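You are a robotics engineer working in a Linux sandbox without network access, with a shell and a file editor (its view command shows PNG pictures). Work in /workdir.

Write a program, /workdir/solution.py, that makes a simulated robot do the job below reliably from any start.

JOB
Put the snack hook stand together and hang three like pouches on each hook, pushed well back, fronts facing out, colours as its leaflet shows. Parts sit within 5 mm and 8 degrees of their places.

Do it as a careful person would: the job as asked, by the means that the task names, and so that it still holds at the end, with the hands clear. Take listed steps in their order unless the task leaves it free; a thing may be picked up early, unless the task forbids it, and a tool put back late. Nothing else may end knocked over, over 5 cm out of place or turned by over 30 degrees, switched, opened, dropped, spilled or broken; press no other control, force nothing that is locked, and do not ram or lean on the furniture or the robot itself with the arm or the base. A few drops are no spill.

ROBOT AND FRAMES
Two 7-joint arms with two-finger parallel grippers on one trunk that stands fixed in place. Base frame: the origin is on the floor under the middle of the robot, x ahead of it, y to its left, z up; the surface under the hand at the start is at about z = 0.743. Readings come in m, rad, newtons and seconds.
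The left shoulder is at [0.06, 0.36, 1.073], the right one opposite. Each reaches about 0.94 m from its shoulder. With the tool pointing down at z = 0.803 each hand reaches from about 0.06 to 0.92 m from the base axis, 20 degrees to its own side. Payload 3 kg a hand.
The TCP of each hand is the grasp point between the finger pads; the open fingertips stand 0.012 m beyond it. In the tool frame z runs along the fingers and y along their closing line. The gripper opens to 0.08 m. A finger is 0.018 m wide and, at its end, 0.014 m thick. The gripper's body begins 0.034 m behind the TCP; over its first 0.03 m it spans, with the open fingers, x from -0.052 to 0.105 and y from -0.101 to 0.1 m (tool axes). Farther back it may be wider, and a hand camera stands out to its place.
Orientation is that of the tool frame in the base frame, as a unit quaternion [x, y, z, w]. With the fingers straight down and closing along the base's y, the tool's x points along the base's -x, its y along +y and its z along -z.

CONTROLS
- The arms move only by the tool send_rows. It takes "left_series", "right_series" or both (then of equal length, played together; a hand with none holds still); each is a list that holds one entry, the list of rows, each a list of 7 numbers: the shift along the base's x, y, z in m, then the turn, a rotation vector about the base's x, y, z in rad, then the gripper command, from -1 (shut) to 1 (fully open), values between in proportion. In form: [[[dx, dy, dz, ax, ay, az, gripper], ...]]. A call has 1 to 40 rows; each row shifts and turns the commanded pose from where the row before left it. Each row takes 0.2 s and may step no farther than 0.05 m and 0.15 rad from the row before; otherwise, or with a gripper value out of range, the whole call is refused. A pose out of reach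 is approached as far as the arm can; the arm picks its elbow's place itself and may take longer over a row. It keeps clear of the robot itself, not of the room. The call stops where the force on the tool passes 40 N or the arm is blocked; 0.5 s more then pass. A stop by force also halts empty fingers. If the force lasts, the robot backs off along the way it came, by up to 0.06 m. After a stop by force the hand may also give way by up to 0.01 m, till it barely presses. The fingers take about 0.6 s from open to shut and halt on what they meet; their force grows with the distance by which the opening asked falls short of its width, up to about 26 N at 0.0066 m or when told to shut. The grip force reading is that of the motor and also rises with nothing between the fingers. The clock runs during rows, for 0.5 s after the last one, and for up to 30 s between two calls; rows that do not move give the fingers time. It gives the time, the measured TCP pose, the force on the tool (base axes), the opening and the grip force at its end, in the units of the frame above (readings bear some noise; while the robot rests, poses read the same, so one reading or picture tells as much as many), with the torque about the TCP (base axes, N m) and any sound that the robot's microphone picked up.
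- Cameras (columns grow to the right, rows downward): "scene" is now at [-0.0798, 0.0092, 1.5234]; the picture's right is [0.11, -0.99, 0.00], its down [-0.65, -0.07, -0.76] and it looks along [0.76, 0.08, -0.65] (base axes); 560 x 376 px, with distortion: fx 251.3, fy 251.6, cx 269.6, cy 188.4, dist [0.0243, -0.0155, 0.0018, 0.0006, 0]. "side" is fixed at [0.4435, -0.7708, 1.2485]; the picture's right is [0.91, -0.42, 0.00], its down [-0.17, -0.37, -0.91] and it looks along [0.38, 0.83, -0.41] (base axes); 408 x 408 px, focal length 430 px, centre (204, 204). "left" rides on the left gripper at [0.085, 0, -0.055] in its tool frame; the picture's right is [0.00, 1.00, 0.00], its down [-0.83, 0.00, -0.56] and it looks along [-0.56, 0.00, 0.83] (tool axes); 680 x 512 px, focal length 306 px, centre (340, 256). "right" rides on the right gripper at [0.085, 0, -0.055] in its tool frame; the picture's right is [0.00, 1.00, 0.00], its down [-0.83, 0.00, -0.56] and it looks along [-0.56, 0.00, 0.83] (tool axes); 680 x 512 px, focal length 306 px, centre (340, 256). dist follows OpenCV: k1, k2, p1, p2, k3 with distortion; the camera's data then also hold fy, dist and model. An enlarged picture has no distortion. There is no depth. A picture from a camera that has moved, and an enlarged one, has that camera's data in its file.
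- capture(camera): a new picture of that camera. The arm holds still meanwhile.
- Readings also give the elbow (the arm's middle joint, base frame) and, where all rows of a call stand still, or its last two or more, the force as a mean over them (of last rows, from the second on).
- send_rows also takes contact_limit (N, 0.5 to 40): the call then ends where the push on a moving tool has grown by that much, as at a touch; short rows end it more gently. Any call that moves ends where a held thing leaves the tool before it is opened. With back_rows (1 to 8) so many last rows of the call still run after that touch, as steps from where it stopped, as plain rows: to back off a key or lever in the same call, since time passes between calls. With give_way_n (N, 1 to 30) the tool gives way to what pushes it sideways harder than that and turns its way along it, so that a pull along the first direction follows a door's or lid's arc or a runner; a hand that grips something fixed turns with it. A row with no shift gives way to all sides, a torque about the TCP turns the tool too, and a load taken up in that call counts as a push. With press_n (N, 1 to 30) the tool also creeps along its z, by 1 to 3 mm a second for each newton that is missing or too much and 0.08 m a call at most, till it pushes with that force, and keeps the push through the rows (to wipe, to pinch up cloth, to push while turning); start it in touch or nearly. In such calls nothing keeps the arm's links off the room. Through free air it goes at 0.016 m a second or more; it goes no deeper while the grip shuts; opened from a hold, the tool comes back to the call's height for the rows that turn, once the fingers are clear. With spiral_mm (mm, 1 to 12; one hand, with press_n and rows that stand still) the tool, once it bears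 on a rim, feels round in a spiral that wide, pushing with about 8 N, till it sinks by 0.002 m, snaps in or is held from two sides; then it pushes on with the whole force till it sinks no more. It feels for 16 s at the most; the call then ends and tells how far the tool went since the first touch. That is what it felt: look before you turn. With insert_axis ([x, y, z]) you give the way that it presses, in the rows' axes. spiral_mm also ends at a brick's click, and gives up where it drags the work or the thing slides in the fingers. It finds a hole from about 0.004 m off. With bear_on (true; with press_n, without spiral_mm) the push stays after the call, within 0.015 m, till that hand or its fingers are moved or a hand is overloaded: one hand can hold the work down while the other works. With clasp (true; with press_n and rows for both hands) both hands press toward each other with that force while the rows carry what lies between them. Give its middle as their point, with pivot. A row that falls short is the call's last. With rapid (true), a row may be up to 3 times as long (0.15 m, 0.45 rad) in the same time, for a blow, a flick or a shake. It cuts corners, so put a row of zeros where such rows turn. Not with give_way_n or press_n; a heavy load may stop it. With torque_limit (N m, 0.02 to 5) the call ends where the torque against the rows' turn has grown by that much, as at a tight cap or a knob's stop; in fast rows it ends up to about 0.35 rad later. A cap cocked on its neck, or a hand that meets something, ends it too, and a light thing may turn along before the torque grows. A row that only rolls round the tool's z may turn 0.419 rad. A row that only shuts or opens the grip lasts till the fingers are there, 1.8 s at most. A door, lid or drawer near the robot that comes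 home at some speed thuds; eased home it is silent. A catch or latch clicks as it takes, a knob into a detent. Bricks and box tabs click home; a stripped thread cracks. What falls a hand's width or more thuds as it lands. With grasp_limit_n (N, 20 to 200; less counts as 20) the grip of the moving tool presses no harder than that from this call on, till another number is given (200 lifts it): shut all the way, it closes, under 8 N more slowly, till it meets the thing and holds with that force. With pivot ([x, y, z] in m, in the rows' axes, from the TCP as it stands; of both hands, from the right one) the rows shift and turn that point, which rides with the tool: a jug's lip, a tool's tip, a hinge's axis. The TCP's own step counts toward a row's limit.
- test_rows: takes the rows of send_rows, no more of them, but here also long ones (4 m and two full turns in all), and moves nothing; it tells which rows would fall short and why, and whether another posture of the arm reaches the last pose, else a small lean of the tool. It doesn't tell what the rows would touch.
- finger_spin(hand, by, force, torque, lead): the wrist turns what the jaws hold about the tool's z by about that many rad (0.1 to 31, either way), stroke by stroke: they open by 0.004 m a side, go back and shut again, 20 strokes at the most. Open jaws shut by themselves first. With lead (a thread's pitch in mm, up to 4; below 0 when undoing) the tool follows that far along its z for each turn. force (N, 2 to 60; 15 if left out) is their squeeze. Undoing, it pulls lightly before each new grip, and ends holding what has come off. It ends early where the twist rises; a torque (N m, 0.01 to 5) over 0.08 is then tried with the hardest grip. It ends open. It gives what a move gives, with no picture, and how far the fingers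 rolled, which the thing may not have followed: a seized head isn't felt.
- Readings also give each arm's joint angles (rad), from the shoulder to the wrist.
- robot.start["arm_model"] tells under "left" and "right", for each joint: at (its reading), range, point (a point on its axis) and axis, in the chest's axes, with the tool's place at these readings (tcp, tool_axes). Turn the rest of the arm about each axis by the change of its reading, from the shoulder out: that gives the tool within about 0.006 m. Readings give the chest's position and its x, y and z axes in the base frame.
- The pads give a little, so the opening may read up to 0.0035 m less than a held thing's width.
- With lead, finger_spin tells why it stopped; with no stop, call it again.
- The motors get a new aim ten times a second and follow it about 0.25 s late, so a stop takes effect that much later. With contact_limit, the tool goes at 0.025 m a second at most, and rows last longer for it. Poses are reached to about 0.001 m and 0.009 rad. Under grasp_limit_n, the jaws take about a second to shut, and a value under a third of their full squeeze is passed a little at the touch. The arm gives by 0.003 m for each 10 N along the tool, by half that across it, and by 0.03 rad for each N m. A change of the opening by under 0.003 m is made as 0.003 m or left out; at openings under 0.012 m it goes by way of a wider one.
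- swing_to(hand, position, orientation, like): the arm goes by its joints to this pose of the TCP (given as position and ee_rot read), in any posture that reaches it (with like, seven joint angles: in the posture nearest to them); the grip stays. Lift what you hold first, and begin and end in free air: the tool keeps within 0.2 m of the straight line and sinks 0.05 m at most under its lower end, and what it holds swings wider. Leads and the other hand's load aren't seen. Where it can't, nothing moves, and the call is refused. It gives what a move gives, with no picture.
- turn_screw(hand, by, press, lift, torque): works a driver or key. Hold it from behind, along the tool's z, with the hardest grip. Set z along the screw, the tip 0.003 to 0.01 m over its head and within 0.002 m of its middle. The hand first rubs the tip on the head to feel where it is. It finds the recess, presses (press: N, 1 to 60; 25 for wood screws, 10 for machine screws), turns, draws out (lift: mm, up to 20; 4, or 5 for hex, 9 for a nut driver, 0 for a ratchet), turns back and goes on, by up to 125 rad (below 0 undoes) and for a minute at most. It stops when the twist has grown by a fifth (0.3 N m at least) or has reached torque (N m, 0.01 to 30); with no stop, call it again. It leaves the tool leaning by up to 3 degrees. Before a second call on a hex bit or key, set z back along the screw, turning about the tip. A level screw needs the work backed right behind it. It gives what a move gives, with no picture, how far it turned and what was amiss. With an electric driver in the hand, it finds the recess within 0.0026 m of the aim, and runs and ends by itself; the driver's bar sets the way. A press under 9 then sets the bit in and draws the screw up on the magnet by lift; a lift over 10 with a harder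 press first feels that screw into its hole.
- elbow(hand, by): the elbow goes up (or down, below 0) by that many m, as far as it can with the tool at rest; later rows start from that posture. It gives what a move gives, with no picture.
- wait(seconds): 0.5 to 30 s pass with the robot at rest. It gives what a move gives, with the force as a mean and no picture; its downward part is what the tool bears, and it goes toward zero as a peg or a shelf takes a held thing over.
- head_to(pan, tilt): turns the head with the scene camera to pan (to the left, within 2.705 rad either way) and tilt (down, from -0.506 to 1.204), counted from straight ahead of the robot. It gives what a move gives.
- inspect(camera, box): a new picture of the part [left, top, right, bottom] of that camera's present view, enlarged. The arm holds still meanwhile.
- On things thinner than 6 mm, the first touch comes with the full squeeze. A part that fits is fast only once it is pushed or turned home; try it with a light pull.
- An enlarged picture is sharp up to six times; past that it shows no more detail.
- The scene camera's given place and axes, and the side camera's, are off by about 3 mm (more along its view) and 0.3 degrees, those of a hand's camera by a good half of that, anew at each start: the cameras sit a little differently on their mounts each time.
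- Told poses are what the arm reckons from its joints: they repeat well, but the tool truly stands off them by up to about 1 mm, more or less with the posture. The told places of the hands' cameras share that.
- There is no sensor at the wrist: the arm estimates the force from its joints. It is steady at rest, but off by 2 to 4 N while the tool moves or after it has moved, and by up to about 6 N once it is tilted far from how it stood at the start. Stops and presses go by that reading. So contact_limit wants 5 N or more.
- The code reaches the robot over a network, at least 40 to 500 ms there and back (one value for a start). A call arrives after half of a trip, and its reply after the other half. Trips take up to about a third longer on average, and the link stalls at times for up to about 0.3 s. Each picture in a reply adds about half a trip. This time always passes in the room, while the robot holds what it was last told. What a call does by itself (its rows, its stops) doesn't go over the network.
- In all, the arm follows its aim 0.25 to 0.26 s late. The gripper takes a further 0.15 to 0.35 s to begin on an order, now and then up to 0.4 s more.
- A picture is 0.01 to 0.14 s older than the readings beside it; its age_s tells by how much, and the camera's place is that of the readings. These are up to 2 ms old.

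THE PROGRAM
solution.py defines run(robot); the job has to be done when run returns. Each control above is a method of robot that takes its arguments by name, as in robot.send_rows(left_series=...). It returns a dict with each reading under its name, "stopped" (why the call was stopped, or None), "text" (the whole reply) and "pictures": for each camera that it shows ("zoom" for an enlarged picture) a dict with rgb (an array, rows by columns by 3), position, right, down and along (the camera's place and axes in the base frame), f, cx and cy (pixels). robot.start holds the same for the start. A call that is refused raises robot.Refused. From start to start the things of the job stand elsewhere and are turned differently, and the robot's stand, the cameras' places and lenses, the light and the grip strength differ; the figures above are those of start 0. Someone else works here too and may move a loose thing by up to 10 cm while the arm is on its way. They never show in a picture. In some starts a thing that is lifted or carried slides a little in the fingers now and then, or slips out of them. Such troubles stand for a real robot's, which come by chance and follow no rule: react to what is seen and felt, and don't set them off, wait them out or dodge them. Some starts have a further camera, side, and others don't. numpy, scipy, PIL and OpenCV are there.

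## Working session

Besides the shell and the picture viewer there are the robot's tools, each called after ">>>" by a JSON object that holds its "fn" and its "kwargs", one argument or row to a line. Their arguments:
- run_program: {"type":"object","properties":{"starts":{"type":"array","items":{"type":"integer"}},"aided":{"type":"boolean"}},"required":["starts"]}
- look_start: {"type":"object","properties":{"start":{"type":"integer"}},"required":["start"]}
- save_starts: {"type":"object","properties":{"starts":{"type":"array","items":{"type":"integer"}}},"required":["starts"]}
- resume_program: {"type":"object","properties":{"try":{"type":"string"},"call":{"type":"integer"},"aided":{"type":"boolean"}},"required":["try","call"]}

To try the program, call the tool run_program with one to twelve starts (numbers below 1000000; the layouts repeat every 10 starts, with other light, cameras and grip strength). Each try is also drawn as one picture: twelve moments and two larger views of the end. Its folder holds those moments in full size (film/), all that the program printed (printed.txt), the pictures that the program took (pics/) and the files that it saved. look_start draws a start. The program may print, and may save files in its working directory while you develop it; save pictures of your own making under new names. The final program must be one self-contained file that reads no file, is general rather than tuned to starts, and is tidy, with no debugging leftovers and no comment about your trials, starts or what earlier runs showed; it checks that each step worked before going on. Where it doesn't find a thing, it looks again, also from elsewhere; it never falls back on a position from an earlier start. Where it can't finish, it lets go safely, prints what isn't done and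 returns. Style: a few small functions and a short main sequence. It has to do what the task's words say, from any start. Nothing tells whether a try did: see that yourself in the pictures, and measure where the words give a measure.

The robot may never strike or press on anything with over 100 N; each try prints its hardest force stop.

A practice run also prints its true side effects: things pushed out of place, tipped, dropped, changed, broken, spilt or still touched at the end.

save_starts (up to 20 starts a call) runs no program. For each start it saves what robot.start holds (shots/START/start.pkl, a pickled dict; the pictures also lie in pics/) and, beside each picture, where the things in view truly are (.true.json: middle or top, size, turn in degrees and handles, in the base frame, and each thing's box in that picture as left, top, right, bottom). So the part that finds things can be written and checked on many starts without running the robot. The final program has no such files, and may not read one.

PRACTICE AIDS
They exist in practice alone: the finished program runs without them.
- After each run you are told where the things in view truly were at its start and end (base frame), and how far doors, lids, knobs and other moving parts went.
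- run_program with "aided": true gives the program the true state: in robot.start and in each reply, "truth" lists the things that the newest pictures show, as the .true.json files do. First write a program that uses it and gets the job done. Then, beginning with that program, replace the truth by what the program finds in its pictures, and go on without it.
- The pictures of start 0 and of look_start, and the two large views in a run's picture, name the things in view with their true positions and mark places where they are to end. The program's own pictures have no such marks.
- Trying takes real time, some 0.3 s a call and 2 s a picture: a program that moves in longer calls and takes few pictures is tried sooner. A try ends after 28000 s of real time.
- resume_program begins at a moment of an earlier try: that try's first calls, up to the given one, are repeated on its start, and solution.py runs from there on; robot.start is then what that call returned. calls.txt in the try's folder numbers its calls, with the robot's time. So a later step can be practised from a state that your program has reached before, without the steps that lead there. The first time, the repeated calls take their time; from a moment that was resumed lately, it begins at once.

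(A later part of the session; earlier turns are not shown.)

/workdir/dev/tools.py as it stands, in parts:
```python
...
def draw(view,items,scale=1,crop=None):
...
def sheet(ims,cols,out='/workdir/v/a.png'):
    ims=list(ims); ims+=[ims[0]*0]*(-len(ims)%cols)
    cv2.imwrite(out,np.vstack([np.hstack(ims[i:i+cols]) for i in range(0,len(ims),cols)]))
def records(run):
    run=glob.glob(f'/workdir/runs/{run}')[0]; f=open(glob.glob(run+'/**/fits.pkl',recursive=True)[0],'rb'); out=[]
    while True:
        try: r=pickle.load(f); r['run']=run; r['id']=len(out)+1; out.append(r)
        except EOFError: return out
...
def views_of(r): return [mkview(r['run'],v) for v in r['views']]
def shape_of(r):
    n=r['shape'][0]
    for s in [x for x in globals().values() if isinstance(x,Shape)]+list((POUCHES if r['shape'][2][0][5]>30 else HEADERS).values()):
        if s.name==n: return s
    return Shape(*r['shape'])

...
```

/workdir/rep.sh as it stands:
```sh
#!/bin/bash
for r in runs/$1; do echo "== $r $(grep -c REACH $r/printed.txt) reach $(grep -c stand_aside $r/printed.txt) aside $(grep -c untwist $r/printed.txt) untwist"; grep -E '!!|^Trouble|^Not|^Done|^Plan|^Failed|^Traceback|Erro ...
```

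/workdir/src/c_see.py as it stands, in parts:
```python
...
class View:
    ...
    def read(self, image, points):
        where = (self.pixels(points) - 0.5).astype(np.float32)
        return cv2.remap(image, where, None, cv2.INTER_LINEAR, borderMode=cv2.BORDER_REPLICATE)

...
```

>>> {"fn": "run_program", "kwargs": {
  "starts": [50,51,52,53,54,55,56,57,58,59],
  "aided": true
}}

```text
start 50: the program ran to its end; ended at 6746 s after 2964 calls; force stops 6, the hardest at 112 N; side effects: hanging peas on the floor; hanging haw on the floor; hanging nuts on the floor; hanging nuts is still touched; hanging nuts is still touched; picture: runs/030_start50/film.png
truly, at the start (base frame, m): hook stand base middle [0.741, 0.129, 0.753], turned -91.0 degrees; square upright middle [0.65, 0.613, 0.846], turned -79.0 degrees; square upright middle [0.662, 0.554, 0.846], turned -79.0 degrees; cross bar middle [0.913, 0.341, 0.75], turned -104.0 degrees; display hook middle [0.67, 0.424, 0.768], turned -57.0 degrees; pea snack pouch middle [0.733, -0.219, 0.795], turned -81.0 degrees; pea snack pouch middle [0.798, -0.284, 0.795], turned -81.0 degrees; pea snack pouch middle [0.831, -0.131, 0.795], turned -81.0 degrees; display hook middle [0.697, 0.382, 0.768], turned -57.0 degrees; haw sweet pouch middle [0.743, -0.292, 0.795], turned -81.0 degrees; haw sweet pouch middle [0.776, -0.139, 0.795], turned -81.0 degrees; haw sweet pouch middle [0.841, -0.203, 0.795], turned -81.0 degrees; display hook middle [0.725, 0.34, 0.768], turned -57.0 degrees; peanut snack pouch middle [0.722, -0.147, 0.795], turned -81.0 degrees; peanut snack pouch middle [0.787, -0.211, 0.795], turned -81.0 degrees; peanut snack pouch middle [0.852, -0.276, 0.795], turned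 -81.0 degrees
truly, at the end (base frame, m): hook stand base middle [0.714, 0.123, 0.753], turned -89.0 degrees; square upright middle [0.749, 0.144, 0.75], turned -141.0 degrees; square upright middle [0.768, -0.011, 0.842], turned -89.0 degrees; cross bar middle [0.701, -0.011, 0.748], turned 37.0 degrees; display hook middle [0.768, 0.034, 0.799], turned -151.0 degrees; pea snack pouch middle [0.212, -0.032, 0.002], turned 100.0 degrees; pea snack pouch middle [0.516, 0.339, 0.744], turned -123.0 degrees; pea snack pouch middle [0.552, 0.299, 0.759], turned -140.0 degrees; display hook middle [0.737, 0.003, 0.798], turned -131.0 degrees; haw sweet pouch middle [0.612, 0.236, 0.745], turned -42.0 degrees; haw sweet pouch middle [0.339, 0.066, 0.002], turned 78.0 degrees; haw sweet pouch middle [0.519, 0.172, 0.743], turned 75.0 degrees; display hook middle [0.635, -0.062, 0.796], turned -135.0 degrees; peanut snack pouch middle [0.492, -0.521, 1.084], turned 90.0 degrees; peanut snack pouch middle [-0.446, -0.706, 0.002], turned -122.0 degrees; peanut snack pouch middle [0.486, 0.521, 1.077], turned -91.0 degrees

start 51: the program ran to its end; ended at 212 s after 128 calls; force stops 0; side effects: none; picture: runs/030_start51/film.png
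truly, at the start (base frame, m): hook stand base middle [0.783, 0.034, 0.753], turned -93.0 degrees; square upright middle [0.74, 0.528, 0.846], turned -64.0 degrees; square upright middle [0.767, 0.474, 0.846], turned -64.0 degrees; cross bar middle [0.923, 0.383, 0.75], turned -68.0 degrees; display hook middle [0.765, 0.353, 0.768], turned -121.0 degrees; pea snack pouch middle [0.745, -0.285, 0.795], turned -101.0 degrees; pea snack pouch middle [0.785, -0.368, 0.795], turned -101.0 degrees; pea snack pouch middle [0.868, -0.236, 0.795], turned -101.0 degrees; display hook middle [0.739, 0.31, 0.768], turned -121.0 degrees; haw sweet pouch middle [0.731, -0.357, 0.795], turned -101.0 degrees; haw sweet pouch middle [0.814, -0.225, 0.795], turned -101.0 degrees; haw sweet pouch middle [0.853, -0.307, 0.795], turned -101.0 degrees; display hook middle [0.713, 0.267, 0.768], turned -121.0 degrees; peanut snack pouch middle [0.76, -0.214, 0.795], turned -101.0 degrees; peanut snack pouch middle [0.799, -0.296, 0.795], turned -101.0 degrees; peanut snack pouch middle [0.839, -0.379, 0.795], turned -101.0 degrees
truly, at the end (base frame, m): hook stand base middle [0.727, 0.038, 0.753], turned -92.0 degrees; square upright middle [0.741, 0.527, 0.846], turned -64.0 degrees; square upright middle [0.854, -0.117, 0.764], turned -106.0 degrees; cross bar middle [0.923, 0.383, 0.75], turned -68.0 degrees; display hook middle [0.765, 0.353, 0.768], turned -121.0 degrees; pea snack pouch middle [0.745, -0.285, 0.795], turned -101.0 degrees; pea snack pouch middle [0.785, -0.368, 0.795], turned -101.0 degrees; pea snack pouch middle [0.868, -0.236, 0.795], turned -101.0 degrees; display hook middle [0.739, 0.31, 0.768], turned -121.0 degrees; haw sweet pouch middle [0.731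, -0.357, 0.795], turned -101.0 degrees; haw sweet pouch middle [0.814, -0.225, 0.795], turned -101.0 degrees; haw sweet pouch middle [0.853, -0.307, 0.795], turned -101.0 degrees; display hook middle [0.713, 0.267, 0.768], turned -121.0 degrees; peanut snack pouch middle [0.76, -0.214, 0.795], turned -101.0 degrees; peanut snack pouch middle [0.799, -0.296, 0.795], turned -101.0 degrees; peanut snack pouch middle [0.839, -0.379, 0.795], turned -101.0 degrees

start 52: the program ran to its end; ended at 314 s after 199 calls; force stops 0; side effects: none; picture: runs/030_start52/film.png
truly, at the start (base frame, m): hook stand base middle [0.719, 0.016, 0.753], turned -89.0 degrees; square upright middle [0.813, 0.467, 0.846], turned -110.0 degrees; square upright middle [0.792, 0.41, 0.846], turned -110.0 degrees; cross bar middle [0.918, 0.356, 0.75], turned -84.0 degrees; display hook middle [0.751, 0.322, 0.767], turned -100.0 degrees; pea snack pouch middle [0.769, -0.284, 0.795], turned -115.0 degrees; pea snack pouch middle [0.787, -0.374, 0.795], turned -115.0 degrees; pea snack pouch middle [0.899, -0.265, 0.795], turned -115.0 degrees; display hook middle [0.743, 0.273, 0.767], turned -100.0 degrees; haw sweet pouch middle [0.738, -0.35, 0.795], turned -115.0 degrees; haw sweet pouch middle [0.849, -0.241, 0.795], turned -115.0 degrees; haw sweet pouch middle [0.868, -0.331, 0.795], turned -115.0 degrees; display hook middle [0.735, 0.224, 0.767], turned -100.0 degrees; peanut snack pouch middle [0.799, -0.218, 0.795], turned -115.0 degrees; peanut snack pouch middle [0.818, -0.307, 0.795], turned -115.0 degrees; peanut snack pouch middle [0.837, -0.397, 0.795], turned -115.0 degrees
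truly, at the end (base frame, m): hook stand base middle [0.719, 0.016, 0.753], turned -89.0 degrees; square upright middle [0.768, 0.152, 0.842], turned -89.0 degrees; square upright middle [0.771, -0.119, 0.842], turned -89.0 degrees; cross bar middle [0.767, -0.021, 0.861], turned -90.0 degrees; display hook middle [0.751, 0.322, 0.767], turned -100.0 degrees; pea snack pouch middle [0.769, -0.284, 0.795], turned -115.0 degrees; pea snack pouch middle [0.787, -0.374, 0.795], turned -115.0 degrees; pea snack pouch middle [0.899, -0.265, 0.795], turned -115.0 degrees; display hook middle [0.743, 0.273, 0.767], turned -100.0 degrees; haw sweet pouch middle [0.738, -0.35, 0.795], turned -115.0 degrees; haw sweet pouch middle [0.849, -0.241, 0.795], turned -115.0 degrees; haw sweet pouch middle [0.868, -0.331, 0.795], turned -115.0 degrees; display hook middle [0.735, 0.224, 0.767], turned -100.0 degrees; peanut snack pouch middle [0.799, -0.218, 0.795], turned -115.0 degrees; peanut snack pouch middle [0.818, -0.307, 0.795], turned -115.0 degrees; peanut snack pouch middle [0.837, -0.397, 0.795], turned -115.0 degrees

start 53: the program ran to its end; ended at 331 s after 187 calls; force stops 1, the hardest at 40 N; side effects: none; picture: runs/030_start53/film.png
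truly, at the start (base frame, m): hook stand base middle [0.815, 0.141, 0.759], turned -82.0 degrees; square upright middle [0.657, 0.585, 0.852], turned -111.0 degrees; square upright middle [0.636, 0.53, 0.852], turned -111.0 degrees; cross bar middle [0.947, 0.402, 0.756], turned -101.0 degrees; display hook middle [0.579, 0.415, 0.773], turned -72.0 degrees; pea snack pouch middle [0.694, -0.189, 0.801], turned -73.0 degrees; pea snack pouch middle [0.768, -0.243, 0.801], turned -73.0 degrees; pea snack pouch middle [0.779, -0.087, 0.801], turned -73.0 degrees; display hook middle [0.594, 0.368, 0.773], turned -72.0 degrees; haw sweet pouch middle [0.715, -0.259, 0.801], turned -73.0 degrees; haw sweet pouch middle [0.726, -0.103, 0.801], turned -73.0 degrees; haw sweet pouch middle [0.8, -0.157, 0.801], turned -73.0 degrees; display hook middle [0.61, 0.32, 0.773], turned -72.0 degrees; peanut snack pouch middle [0.673, -0.119, 0.801], turned -73.0 degrees; peanut snack pouch middle [0.747, -0.173, 0.801], turned -73.0 degrees; peanut snack pouch middle [0.82, -0.227, 0.801], turned -73.0 degrees
truly, at the end (base frame, m): hook stand base middle [0.748, 0.087, 0.771], turned -79.0 degrees; square upright middle [0.657, 0.585, 0.852], turned -111.0 degrees; square upright middle [0.682, 0.19, 0.758], turned 101.0 degrees; cross bar middle [0.947, 0.402, 0.756], turned -101.0 degrees; display hook middle [0.579, 0.415, 0.773], turned -72.0 degrees; pea snack pouch middle [0.694, -0.189, 0.801], turned -73.0 degrees; pea snack pouch middle [0.768, -0.243, 0.801], turned -73.0 degrees; pea snack pouch middle [0.78, -0.092, 0.801], turned -74.0 degrees; display hook middle [0.594, 0.368, 0.773], turned -72.0 degrees; haw sweet pouch middle [0.715, -0.259, 0.801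], turned -73.0 degrees; haw sweet pouch middle [0.726, -0.103, 0.801], turned -73.0 degrees; haw sweet pouch middle [0.8, -0.157, 0.801], turned -73.0 degrees; display hook middle [0.61, 0.32, 0.773], turned -72.0 degrees; peanut snack pouch middle [0.673, -0.119, 0.801], turned -73.0 degrees; peanut snack pouch middle [0.747, -0.173, 0.801], turned -73.0 degrees; peanut snack pouch middle [0.82, -0.227, 0.801], turned -73.0 degrees

start 54: the program ran to its end; ended at 3326 s after 1632 calls; force stops 1, the hardest at 167 N; side effects: hanging peas on the floor; hanging haw on the floor; hanging peas is still touched; picture: runs/030_start54/film.png
truly, at the start (base frame, m): hook stand base middle [0.808, 0.138, 0.765], turned -90.0 degrees; square upright middle [0.734, 0.606, 0.858], turned -108.0 degrees; square upright middle [0.716, 0.549, 0.858], turned -108.0 degrees; cross bar middle [0.846, 0.477, 0.762], turned -81.0 degrees; display hook middle [0.671, 0.454, 0.779], turned -82.0 degrees; pea snack pouch middle [0.657, -0.177, 0.807], turned -88.0 degrees; pea snack pouch middle [0.715, -0.248, 0.807], turned -88.0 degrees; pea snack pouch middle [0.765, -0.101, 0.807], turned -88.0 degrees; display hook middle [0.678, 0.405, 0.779], turned -82.0 degrees; haw sweet pouch middle [0.66, -0.25, 0.807], turned -88.0 degrees; haw sweet pouch middle [0.71, -0.103, 0.807], turned -88.0 degrees; haw sweet pouch middle [0.767, -0.174, 0.807], turned -88.0 degrees; display hook middle [0.685, 0.355, 0.779], turned -82.0 degrees; peanut snack pouch middle [0.655, -0.104, 0.807], turned -88.0 degrees; peanut snack pouch middle [0.712, -0.176, 0.807], turned -88.0 degrees; peanut snack pouch middle [0.77, -0.247, 0.807], turned -88.0 degrees
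truly, at the end (base frame, m): hook stand base middle [0.715, 0.135, 0.765], turned -82.0 degrees; square upright middle [0.743, 0.275, 0.854], turned -82.0 degrees; square upright middle [0.78, 0.008, 0.854], turned -82.0 degrees; cross bar middle [0.759, 0.141, 0.946], turned -82.0 degrees; display hook middle [0.699, 0.213, 0.94], turned -82.0 degrees; pea snack pouch middle [0.567, 0.478, 0.014], turned 49.0 degrees; pea snack pouch middle [0.56, 0.519, 1.105], turned 90.0 degrees; pea snack pouch middle [0.73, 0.215, 0.889], turned -82.0 degrees; display hook middle [0.709, 0.135, 0.94], turned -82.0 degrees; haw sweet pouch middle [0.686, -0.099, 0.813], turned -93.0 degrees; haw sweet pouch middle [0.716, -0.102, 0.807], turned -87.0 degrees; haw sweet pouch middle [0.352, -0.507, 0.013], turned 21.0 degrees; display hook middle [0.72, 0.055, 0.94], turned -82.0 degrees; peanut snack pouch middle [0.751, 0.059, 0.889], turned -82.0 degrees; peanut snack pouch middle [0.112, 0.171, 0.054], turned -124.0 degrees; peanut snack pouch middle [0.682, 0.051, 0.881], turned -76.0 degrees

start 55: the program ran to its end; ended at 572 s after 335 calls; force stops 0; side effects: none; picture: runs/030_start55/film.png
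truly, at the start (base frame, m): hook stand base middle [0.751, 0.128, 0.754], turned -84.0 degrees; square upright middle [0.538, 0.449, 0.847], turned -72.0 degrees; square upright middle [0.556, 0.392, 0.847], turned -72.0 degrees; cross bar middle [0.876, 0.328, 0.751], turned -70.0 degrees; display hook middle [0.697, 0.418, 0.769], turned -70.0 degrees; pea snack pouch middle [0.69, -0.236, 0.796], turned -84.0 degrees; pea snack pouch middle [0.752, -0.304, 0.796], turned -84.0 degrees; pea snack pouch middle [0.793, -0.153, 0.796], turned -84.0 degrees; display hook middle [0.714, 0.371, 0.769], turned -70.0 degrees; haw sweet pouch middle [0.697, -0.309, 0.796], turned -84.0 degrees; haw sweet pouch middle [0.738, -0.158, 0.796], turned -84.0 degrees; haw sweet pouch middle [0.8, -0.226, 0.796], turned -84.0 degrees; display hook middle [0.731, 0.324, 0.769], turned -70.0 degrees; peanut snack pouch middle [0.684, -0.163, 0.796], turned -84.0 degrees; peanut snack pouch middle [0.745, -0.231, 0.796], turned -84.0 degrees; peanut snack pouch middle [0.806, -0.299, 0.796], turned -84.0 degrees
truly, at the end (base frame, m): hook stand base middle [0.656, 0.126, 0.754], turned -88.0 degrees; square upright middle [0.701, 0.263, 0.843], turned -88.0 degrees; square upright middle [0.711, -0.007, 0.843], turned -88.0 degrees; cross bar middle [0.706, 0.128, 0.935], turned -88.0 degrees; display hook middle [0.601, 0.123, 0.75], turned -88.0 degrees; pea snack pouch middle [0.69, -0.236, 0.796], turned -84.0 degrees; pea snack pouch middle [0.752, -0.304, 0.796], turned -84.0 degrees; pea snack pouch middle [0.793, -0.153, 0.796], turned -84.0 degrees; display hook middle [0.656, 0.126, 0.934], turned -88.0 degrees; haw sweet pouch middle [0.697, -0.309, 0.796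], turned -84.0 degrees; haw sweet pouch middle [0.738, -0.158, 0.796], turned -84.0 degrees; haw sweet pouch middle [0.8, -0.226, 0.796], turned -84.0 degrees; display hook middle [0.659, 0.045, 0.934], turned -88.0 degrees; peanut snack pouch middle [0.684, -0.163, 0.796], turned -84.0 degrees; peanut snack pouch middle [0.745, -0.231, 0.796], turned -84.0 degrees; peanut snack pouch middle [0.806, -0.299, 0.796], turned -84.0 degrees

start 56: the program ran to its end; ended at 101 s after 59 calls; force stops 0; side effects: none; picture: runs/030_start56/film.png
truly, at the start (base frame, m): hook stand base middle [0.772, 0.027, 0.752], turned -92.0 degrees; square upright middle [0.781, 0.536, 0.845], turned -108.0 degrees; square upright middle [0.762, 0.479, 0.845], turned -108.0 degrees; cross bar middle [0.886, 0.425, 0.749], turned -86.0 degrees; display hook middle [0.692, 0.344, 0.766], turned -69.0 degrees; pea snack pouch middle [0.765, -0.284, 0.794], turned -110.0 degrees; pea snack pouch middle [0.792, -0.372, 0.794], turned -110.0 degrees; pea snack pouch middle [0.894, -0.254, 0.794], turned -110.0 degrees; display hook middle [0.71, 0.297, 0.766], turned -69.0 degrees; haw sweet pouch middle [0.74, -0.353, 0.794], turned -110.0 degrees; haw sweet pouch middle [0.842, -0.235, 0.794], turned -110.0 degrees; haw sweet pouch middle [0.868, -0.322, 0.794], turned -110.0 degrees; display hook middle [0.728, 0.251, 0.766], turned -69.0 degrees; peanut snack pouch middle [0.791, -0.216, 0.794], turned -110.0 degrees; peanut snack pouch middle [0.817, -0.303, 0.794], turned -110.0 degrees; peanut snack pouch middle [0.843, -0.391, 0.794], turned -110.0 degrees
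truly, at the end (base frame, m): hook stand base middle [0.851, -0.013, 0.752], turned -92.0 degrees; square upright middle [0.781, 0.536, 0.845], turned -108.0 degrees; square upright middle [0.762, 0.479, 0.845], turned -108.0 degrees; cross bar middle [0.886, 0.425, 0.749], turned -86.0 degrees; display hook middle [0.692, 0.344, 0.766], turned -69.0 degrees; pea snack pouch middle [0.765, -0.284, 0.794], turned -110.0 degrees; pea snack pouch middle [0.792, -0.372, 0.794], turned -110.0 degrees; pea snack pouch middle [0.894, -0.254, 0.794], turned -110.0 degrees; display hook middle [0.71, 0.297, 0.766], turned -69.0 degrees; haw sweet pouch middle [0.74, -0.353, 0.794], turned -110.0 degrees; haw sweet pouch middle [0.842, -0.235, 0.794], turned -110.0 degrees; haw sweet pouch middle [0.868, -0.322, 0.794], turned -110.0 degrees; display hook middle [0.728, 0.251, 0.766], turned -69.0 degrees; peanut snack pouch middle [0.791, -0.216, 0.794], turned -110.0 degrees; peanut snack pouch middle [0.817, -0.303, 0.794], turned -110.0 degrees; peanut snack pouch middle [0.843, -0.391, 0.794], turned -110.0 degrees

start 57: the program ran to its end; ended at 528 s after 297 calls; force stops 0; side effects: none; picture: runs/030_start57/film.png
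truly, at the start (base frame, m): hook stand base middle [0.713, 0.061, 0.753], turned -73.0 degrees; square upright middle [0.711, 0.561, 0.846], turned -83.0 degrees; square upright middle [0.718, 0.501, 0.846], turned -83.0 degrees; cross bar middle [0.926, 0.33, 0.75], turned -92.0 degrees; display hook middle [0.669, 0.372, 0.767], turned -94.0 degrees; pea snack pouch middle [0.716, -0.286, 0.795], turned -91.0 degrees; pea snack pouch middle [0.769, -0.361, 0.795], turned -91.0 degrees; pea snack pouch middle [0.828, -0.216, 0.795], turned -91.0 degrees; display hook middle [0.665, 0.322, 0.767], turned -94.0 degrees; haw sweet pouch middle [0.714, -0.359, 0.795], turned -91.0 degrees; haw sweet pouch middle [0.773, -0.215, 0.795], turned -91.0 degrees; haw sweet pouch middle [0.826, -0.289, 0.795], turned -91.0 degrees; display hook middle [0.662, 0.272, 0.767], turned -94.0 degrees; peanut snack pouch middle [0.718, -0.213, 0.795], turned -91.0 degrees; peanut snack pouch middle [0.771, -0.288, 0.795], turned -91.0 degrees; peanut snack pouch middle [0.824, -0.362, 0.795], turned -91.0 degrees
truly, at the end (base frame, m): hook stand base middle [0.713, 0.061, 0.753], turned -73.0 degrees; square upright middle [0.722, 0.204, 0.842], turned -73.0 degrees; square upright middle [0.799, -0.054, 0.842], turned -73.0 degrees; cross bar middle [0.76, 0.075, 0.934], turned -73.0 degrees; display hook middle [0.69, 0.137, 0.932], turned -73.0 degrees; pea snack pouch middle [0.716, -0.286, 0.795], turned -91.0 degrees; pea snack pouch middle [0.769, -0.361, 0.795], turned -91.0 degrees; pea snack pouch middle [0.828, -0.216, 0.795], turned -91.0 degrees; display hook middle [0.856, 0.221, 0.741], turned -43.0 degrees; haw sweet pouch middle [0.714, -0.359, 0.795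], turned -91.0 degrees; haw sweet pouch middle [0.773, -0.215, 0.795], turned -91.0 degrees; haw sweet pouch middle [0.826, -0.289, 0.795], turned -91.0 degrees; display hook middle [0.78, 0.006, 0.748], turned 37.0 degrees; peanut snack pouch middle [0.718, -0.213, 0.795], turned -91.0 degrees; peanut snack pouch middle [0.771, -0.288, 0.795], turned -91.0 degrees; peanut snack pouch middle [0.824, -0.362, 0.795], turned -91.0 degrees

start 58: the program ran to its end; ended at 6198 s after 2408 calls; force stops 0; side effects: hanging peas on the floor; hanging peas on the floor; hanging peas on the floor; hanging nuts on the floor; picture: runs/030_start58/film.png
truly, at the start (base frame, m): hook stand base middle [0.793, -0.021, 0.768], turned -82.0 degrees; square upright middle [0.651, 0.46, 0.861], turned -106.0 degrees; square upright middle [0.635, 0.402, 0.861], turned -106.0 degrees; cross bar middle [0.794, 0.346, 0.765], turned -97.0 degrees; display hook middle [0.67, 0.317, 0.782], turned -93.0 degrees; pea snack pouch middle [0.712, -0.341, 0.81], turned -77.0 degrees; pea snack pouch middle [0.782, -0.4, 0.81], turned -77.0 degrees; pea snack pouch middle [0.803, -0.246, 0.81], turned -77.0 degrees; display hook middle [0.667, 0.267, 0.782], turned -93.0 degrees; haw sweet pouch middle [0.729, -0.412, 0.81], turned -77.0 degrees; haw sweet pouch middle [0.749, -0.258, 0.81], turned -77.0 degrees; haw sweet pouch middle [0.819, -0.317, 0.81], turned -77.0 degrees; display hook middle [0.665, 0.217, 0.782], turned -93.0 degrees; peanut snack pouch middle [0.696, -0.27, 0.81], turned -77.0 degrees; peanut snack pouch middle [0.766, -0.329, 0.81], turned -77.0 degrees; peanut snack pouch middle [0.836, -0.388, 0.81], turned -77.0 degrees
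truly, at the end (base frame, m): hook stand base middle [0.65, -0.049, 0.768], turned -85.0 degrees; square upright middle [0.685, 0.089, 0.857], turned -85.0 degrees; square upright middle [0.708, -0.18, 0.857], turned -85.0 degrees; cross bar middle [0.694, -0.046, 0.949], turned -85.0 degrees; display hook middle [0.638, 0.029, 0.943], turned -85.0 degrees; pea snack pouch middle [0.925, 0.206, 0.016], turned -150.0 degrees; pea snack pouch middle [0.22, 0.51, 0.017], turned -16.0 degrees; pea snack pouch middle [0.331, 0.026, 0.017], turned -41.0 degrees; display hook middle [0.644, -0.051, 0.943], turned -85.0 degrees; haw sweet pouch middle [0.674, -0.048, 0.892], turned -85.0 degrees; haw sweet pouch middle [0.552, -0.332, 0.756], turned 8.0 degrees; haw sweet pouch middle [0.657, -0.049, 0.89], turned -85.0 degrees; display hook middle [0.651, -0.13, 0.943], turned -85.0 degrees; peanut snack pouch middle [0.68, -0.126, 0.892], turned -85.0 degrees; peanut snack pouch middle [0.662, -0.129, 0.889], turned -85.0 degrees; peanut snack pouch middle [0.267, -0.181, 0.016], turned -156.0 degrees

start 59: the program ran to its end; ended at 558 s after 312 calls; force stops 0; side effects: none; picture: runs/030_start59/film.png
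truly, at the start (base frame, m): hook stand base middle [0.781, 0.002, 0.767], turned -98.0 degrees; square upright middle [0.688, 0.448, 0.86], turned -99.0 degrees; square upright middle [0.679, 0.389, 0.86], turned -99.0 degrees; cross bar middle [0.909, 0.331, 0.764], turned -99.0 degrees; display hook middle [0.756, 0.319, 0.781], turned -87.0 degrees; pea snack pouch middle [0.768, -0.331, 0.809], turned -113.0 degrees; pea snack pouch middle [0.789, -0.42, 0.809], turned -113.0 degrees; pea snack pouch middle [0.898, -0.309, 0.809], turned -113.0 degrees; display hook middle [0.758, 0.269, 0.781], turned -87.0 degrees; haw sweet pouch middle [0.738, -0.398, 0.809], turned -113.0 degrees; haw sweet pouch middle [0.848, -0.287, 0.809], turned -113.0 degrees; haw sweet pouch middle [0.868, -0.376, 0.809], turned -113.0 degrees; display hook middle [0.76, 0.219, 0.781], turned -87.0 degrees; peanut snack pouch middle [0.797, -0.265, 0.809], turned -113.0 degrees; peanut snack pouch middle [0.818, -0.354, 0.809], turned -113.0 degrees; peanut snack pouch middle [0.839, -0.443, 0.809], turned -113.0 degrees
truly, at the end (base frame, m): hook stand base middle [0.714, 0.01, 0.767], turned -94.0 degrees; square upright middle [0.774, 0.141, 0.856], turned -94.0 degrees; square upright middle [0.753, -0.128, 0.856], turned -94.0 degrees; cross bar middle [0.763, 0.006, 0.948], turned -95.0 degrees; display hook middle [0.72, 0.09, 0.946], turned -95.0 degrees; pea snack pouch middle [0.768, -0.331, 0.809], turned -113.0 degrees; pea snack pouch middle [0.789, -0.42, 0.809], turned -113.0 degrees; pea snack pouch middle [0.898, -0.309, 0.809], turned -113.0 degrees; display hook middle [0.654, 0.153, 0.759], turned -31.0 degrees; haw sweet pouch middle [0.738, -0.398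, 0.809], turned -113.0 degrees; haw sweet pouch middle [0.848, -0.287, 0.809], turned -113.0 degrees; haw sweet pouch middle [0.868, -0.376, 0.809], turned -113.0 degrees; display hook middle [0.707, -0.069, 0.946], turned -95.0 degrees; peanut snack pouch middle [0.797, -0.265, 0.809], turned -113.0 degrees; peanut snack pouch middle [0.818, -0.354, 0.809], turned -113.0 degrees; peanut snack pouch middle [0.839, -0.443, 0.809], turned -113.0 degrees
```

```bash
cd /workdir; ./rep.sh '030_start5[1235679]' 135 | grep -vE "^FIT.*(register|find_parts)" | sed -E 's/ F\[.*STOP/ STOP/' | uniq -c | cut -c7-
```

```text
1 == runs/030_start51 0 reach 3 aside 0 untwist
1 FIT 29 seat upright 0.72 err[2.8 -0.1 -4. 0.1 0.2 -0. ] tilt 0 !!OFF
1  #100 154s L mount_upright/mount/seat n19 p[764.8 -98.7 962.2] INJ
3 Trouble with the right upright: the upright lies where it cannot be gripped
1 Failed the right upright
1 Not done: 15
1 == runs/030_start52 0 reach 7 aside 0 untwist
1 FIT 21 seat upright 0.87 err[3.5 0. -3.7 -0.3 0.2 -0.2] tilt 0 !!OFF
1 FIT 27 seat upright 0.84 err[3. 0.3 -3.9 -0.3 -0. -0.1] tilt 0 !!OFF
1 FIT 30 seat upright 0.84 err[3.4 0.1 -4. -0.3 0.1 -0.1] tilt 0 !!OFF
1 FIT 33 seat upright 0.86 err[3.8 0.9 -4.5 -0. 0.1 0. ] tilt 0 !!OFF
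1 Plan #95 6s cross bar left w35 from [917. 356. 13.] tilt 0 tool 26 -> [673. 15.] yaw 0 tilt 0 tool 27
1 RANK 41 examine cross bar 4s 0.37 0.33 0.25 0.21 0.19 err[-1.4 79.8 -2.1 0.1 1.1 0.2] tilt 1 !!OFF
1 FIT 49 pick cross bar 0.53 err[-2. 79.2 -2.1 1. 1.1 0.2] tilt 1 !!OFF
1 FIT 52 seat cross bar 0.35 err[-1.4 80. 1.3 0.6 0.1 0.3] tilt 0 !!OFF
1 FIT 55 seat cross bar 0.25 errc[1.4 36.4 72.3] tilt 0/48 yaw 0/0 !!OFF
1 Trouble with the cross bar: the cross bar is not where it should be
3 Trouble with the cross bar: the cross bar lies where it cannot be gripped
1 Failed the cross bar
1 Not done: 13
1 == runs/030_start53 8 reach 5 aside 0 untwist
1  #61 108s L _step/attempt/draw_base_near n7 p[835.2 146. 762.1] STOP !!stopped 
1 Trouble with drawing the base within reach: stopped in row 7 (left hand): the force on the tool passed its limit at 40 N 
1 FIT 35 seat upright 0.70 err[4.6 -0.3 1.9 -0.5 0.1 -0. ] tilt 0 !!OFF
1 Trouble with the right upright: the upright does not sit right
1 RANK 38 track_down upright 7s 0.89 0.88 0.88 0.88 0.87 err[2.4 -2.4 -2.2 -14.5 0.3 -0.7] tilt 0 !!OFF
1 RANK 39 examine upright 7s 0.71 0.64 0.64 0.63 0.59 err[-0.8 1.2 -4.6 5.5 0. 0.2] tilt 0 !!OFF
1 FIT 40 pick upright 0.88 err[3.8 0.4 -4.4 5. 0. 0.2] tilt 0 !!OFF
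1 Trouble with the right upright: the base is not where it was
1 FIT 47 seat upright 0.93 err[-1.7 0.4 2.1 -0.2 -6.2 0.5] tilt 7 !!OFF
1 Trouble with the right upright: the left hand fell short
1 FIT 52 seat upright 0.78 err[1.9 4.5 -5. 0.5 -1.1 -0.1] tilt 0 !!OFF
1 Trouble with the right upright: the left hand fell short
1 Failed the right upright
1 Not done: 15
1 == runs/030_start55 0 reach 16 aside 1 untwist
1 Plan #77 5s cross bar left w35 from [875. 327. 14.] tilt 0 tool 9 -> [611. 123.] yaw 1 tilt 0 tool 9
1  #172 269s L mount/seat/travel n8 p[703.2 206.4 1020.5] INJ
1 Plan #196 7s hook left w11 from [537. 299. 6.] tilt 91 tool 5 -> [611. 124.] yaw -133 tilt 89 tool 0
1 RANK 52 examine hook 8s 0.70 0.68 0.65 0.64 0.64 errc[4.1 -1.6 -4. ] tilt 172/90 yaw 90/2 !!OFF
3 Trouble with hook 1: the hook lies where it cannot be gripped
1 Failed hook 1
1  #252 427s L mount/seat/trim n1 p[706.8 128.6 986.5] INJ
1  #287 492s L fetch/pick/rise n5 p[777.7 342.1 840.4] INJ
1 Not done: 10
1 == runs/030_start56 15 reach 3 aside 0 untwist
1 Trouble with finding the base: the base was not felt
3 Trouble with finding the base: the left hand fell short
1 Failed finding the base
1 Not done: 0
1 == runs/030_start57 0 reach 11 aside 0 untwist
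1 Plan #80 4s cross bar left w35 from [924. 330. 14.] tilt 0 tool 26 -> [668. 47.] yaw 16 tilt 0 tool 27
1  #178 281s L mount_hook/mount/seat n13 p[737.3 150.7 963.9] INJ
1  #213 347s L mount/seat/travel n9 p[748.9 128.4 1019. ] INJ
1 RANK 58 track_down hook 4s 0.87 0.87 0.87 0.49 0.34 errc[-0.8 0.8 -1. ] tilt 100/90 yaw -12/46 !!OFF
3 Trouble with hook 2: the hook lies where it cannot be gripped
1 Failed hook 2
1  #253 427s L mount/seat/travel n10 p[781.3 -2.5 1018.3] INJ
1 RANK 68 examine hook 5s 0.52 0.48 0.43 0.35 0.35 errc[-0.6 -0.9 -5.4] tilt 91/90 yaw 117/127 !!OFF
3 Trouble with hook 3: the hook lies where it cannot be gripped
1 Failed hook 3
1 Not done: 11
1 == runs/030_start59 0 reach 8 aside 0 untwist
1 Plan #115 5s cross bar left w35 from [909. 331. 14.] tilt 0 tool 18 -> [670. 13.] yaw -4 tilt 0 tool 18
1  #204 341s L mount/seat/travel n2 p[770.3 84.3 1000.9] INJ
1  #241 416s L mount/seat/travel n10 p[773.7 58.6 1032.8] INJ
3 Trouble with hook 2: the hook lies where it cannot be gripped
1 Failed hook 2
1  #291 513s L mount_hook/mount/seat n14 p[757.8 -72.4 964.8] INJ
1 Not done: 10
```

```bash
cd /workdir && ls old runs | head -40 | tr '\n' ' '; grep -l press_n runs/*/solution.py | head; grep -hE 'draw_base_near n' runs/030_start53/printed.txt runs/030_start51/printed.txt | sed -E 's/  */ /g; s/J\[[^]]*\]//' | cut -c1-140 | head -20; for r in runs/00[1-9]*; do echo $r $(grep -v '^ *$' $r/printed.txt | wc -l) $(grep -ciE 'drag|slide|pull' $r/solution.py); done
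```

```text
old: src_014 src_021 src_029 t  runs: 002_start3 003_start8 004_start3 005_start3 006_start8 007_start4 008_start4 009_start4 010_start4 011_start4 012_start4 013_start1 013_start3 013_start9 014_start0 014_start8 015_start21 015_start22 016_start23 016_start24 016_start25 016_start26 017_start21 018_start27 018_start29 018_start31 018_start33 018_start34 018_start35 019_start27 019_start29 019_start31 019_start33 runs/004_start3/solution.py
runs/007_start4/solution.py
runs/008_start4/solution.py
runs/009_start4/solution.py
 #37 74s L _step/attempt/draw_base_near n7 p[871.9 150.2 761.4] F[14.1 1.9 2.8] w79.7  
 #38 75s L _step/attempt/draw_base_near n3 p[867.3 144.2 789.8] F[-2. -0.6 -0.8] w79.7  
 #45 85s L _step/attempt/draw_base_near n7 p[849.9 145.8 762.8] F[2.4 0.1 7.5] w79.4  
 #46 87s L _step/attempt/draw_base_near n3 p[849.9 144.1 787.1] F[-2.2 -1.7 -0.7] w79.7  
 #53 97s L _step/attempt/draw_base_near n7 p[839.2 144.4 762.4] F[3.5 0.8 7.5] w79.7  
 #54 99s L _step/attempt/draw_base_near n3 p[839.5 144.7 787.1] F[-1.2 -1.3 0. ] w79.7  
 #61 108s L _step/attempt/draw_base_near n7 p[835.2 146. 762.1] F[-1.7 -0.3 0.9] w79.7  STOP !!stopped in row 7 (left hand): the force on th
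 #73 136s L _step/attempt/draw_base_near n7 p[815.6 139.4 759.9] F[16. 0.9 4.5] w79.7  
 #74 137s L _step/attempt/draw_base_near n3 p[808.4 136.9 787.4] F[-0.1 -1.1 -0.3] w79.7  
 #81 146s L _step/attempt/draw_base_near n4 p[802.2 141.7 755.2] F[12.2 0.5 -1.4] w79.7  
 #82 148s L _step/attempt/draw_base_near n4 p[800.9 136.4 790. ] F[-0.6 -0.7 -0.5] w79.7  
 #38 72s L _step/attempt/draw_base_near n7 p[839.1 31.1 757.4] F[ 6.6 -1.2 9.2] w80.0  
 #39 73s L _step/attempt/draw_base_near n3 p[836.3 29.4 781.9] F[ 1. -1.7 0.1] w80.0  
 #45 81s L _step/attempt/draw_base_near n7 p[823.3 32. 757.6] F[ 6.3 -0.6 11.5] w80.0  
 #46 82s L _step/attempt/draw_base_near n3 p[823.3 32. 781.7] F[ 0.7 -1.9 -1.5] w80.0  
 #53 91s L _step/attempt/draw_base_near n7 p[812.8 33.2 757.2] F[ 7.2 -1.5 9.4] w80.0  
 #54 92s L _step/attempt/draw_base_near n3 p[811.4 32.3 781.6] F[ 1.1 -1.1 -1.5] w80.0  
 #61 101s L _step/attempt/draw_base_near n6 p[806.8 34.4 756.9] F[ 7.2 -1.1 9.1] w80.0  
 #62 102s L _step/attempt/draw_base_near n3 p[806.3 32.8 781.6] F[ 0.7 -1. -1.5] w80.0  
 #69 110s L _step/attempt/draw_base_near n3 p[809.7 35.8 751.6] F[11.1 -4. 0.5] w80.0  
runs/002_start3 42 0
runs/003_start8 21 0
runs/004_start3 47 0
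runs/005_start3 43 0
runs/006_start8 18 0
runs/007_start4 62 0
runs/008_start4 69 0
runs/009_start4 51 0
```

```bash
cd /workdir && grep -hE 'RANK.*examine' runs/030_start51/printed.txt runs/030_start57/printed.txt runs/030_start59/printed.txt runs/030_start55/printed.txt | sed -E 's/  */ /g' | cut -c1-150; python - <<'E'
exec(open('/workdir/dev/tools.py').read())
ims=[]
def ex(run,k): return [r for r in records(run) if r['who'][-1]=='examine'][k]
for r in (ex('030_start51',0),records('030_start52')[40],records('030_start55')[51],records('030_start57')[58],records('030_start57')[67],ex('030_start59',3)):
    for v in views_of(r): ims.append(draw(v,[(shape_of(r),r['found'][0][0],(0,255,0))],1,(320,260)))
sheet(ims,6)
E
```

```text
RANK 33 examine upright 8s 0.43 0.42 0.42 0.41 0.40 at [ 946.2 -144.7 741.5 -140.6 67.6 53.8] errc[-1.2 -0.1 0. ] tilt 76/103 yaw 167/-15
RANK 31 examine cross bar 4s 0.90 0.88 0.74 0.73 0.55 at [924.1 330.2 733.7 178.1 -0.3 -0. ] err[-1.9 0.1 -0.3 0.1 -0.3 -0. ] tilt 0
RANK 32 examine cross bar 5s 0.77 0.73 0.53 0.53 0.33 at [ 668. 46.3 739.5 -163.8 -0.3 0.1] err[-3.1 0.2 -2.5 0.2 -0.3 0.1] tilt 0
RANK 54 examine hook 6s 0.85 0.70 0.64 0.63 0.61 at [737.4 151.3 924.6 16.7 -1.8 0.4] err[-0.8 -0.2 -1.1 -0.3 0.2 0.4] tilt 2
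RANK 59 examine hook 9s 0.83 0.69 0.68 0.57 0.56 at [824.8 261.5 745.4 136.8 -5.8 -91.1] errc[-0.4 0.7 -0.8] tilt 91/90 yaw 35/46
RANK 68 examine hook 5s 0.52 0.48 0.43 0.35 0.35 at [ 735.2 -18.8 748.6 -142.4 -6.8 -91.1] errc[-0.6 -0.9 -5.4] tilt 91/90 yaw 117/127 !!OFF
RANK 70 examine hook 7s 0.58 0.43 0.41 0.38 0.34 at [ 734.7 -18.4 749.4 -142.8 -6.4 -91. ] errc[-1. -0.7 -4.3] tilt 90/90 yaw 118/127
RANK 36 examine cross bar 5s 0.85 0.85 0.71 0.70 0.44 at [909. 331. 747.8 -9.1 -0.9 -0.1] err[ 0. -0. -0.2 -0.1 -0.9 -0.1] tilt 0
RANK 37 examine cross bar 4s 0.75 0.75 0.73 0.72 0.41 at [671.2 12.4 756. 175.6 0.3 0. ] err[ 0.2 0.5 0. -0.4 0.3 0. ] tilt 0
RANK 56 examine hook 7s 0.76 0.62 0.59 0.56 0.54 at [770.2 85.8 939.1 -4.2 -1.8 0. ] err[ 0.1 0.2 -0.7 0.8 0.2 0. ] tilt 2
RANK 61 examine hook 8s 0.68 0.57 0.57 0.42 0.40 at [700.7 134.9 767.6 -30.3 -9.5 93. ] errc[ 0.2 -0.1 -0.1] tilt 92/90 yaw 77/59
RANK 73 examine hook 8s 0.80 0.65 0.64 0.58 0.53 at [758.2 -73.4 940. -4.5 -2. -0.2] err[ 1.1 0. 0.3 0.5 0. -0.2] tilt 2
RANK 31 examine cross bar 5s 0.87 0.86 0.74 0.74 0.37 at [ 875.4 327.2 735.5 -160.5 0. 0.3] err[-0.8 -0.6 0.5 -0.5 0. 0.3] tilt 0
RANK 32 examine cross bar 4s 0.75 0.73 0.72 0.70 0.38 at [611.5 123. 743.2 2. 1. -0.1] err[-0.5 -0.9 0.2 0. 1. -0.1] tilt 0
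RANK 51 examine hook 10s 0.83 0.63 0.62 0.61 0.61 at [489.3 311.8 746.9 164.8 -5.4 91.2] errc[-0.6 -1.5 0. ] tilt 91/90 yaw -93/-105
RANK 52 examine hook 8s 0.70 0.68 0.65 0.64 0.64 at [606.3 72.8 760.2 -89.1 -7.2 177.6] errc[ 4.1 -1.6 -4. ] tilt 172/90 yaw 90/2 !!OFF
RANK 64 examine hook 10s 0.79 0.64 0.62 0.60 0.55 at [706.5 127.1 926.7 1.9 -1.8 0.4] err[ 0.2 -0.7 -1.1 -0.1 0.2 0.4] tilt 2
RANK 69 examine hook 6s 0.77 0.73 0.62 0.60 0.54 at [776.9 344. 761.5 19.1 -1.5 -0.1] err[-0.7 -0.1 -1.2 0.1 0.5 -0.1] tilt 2
```

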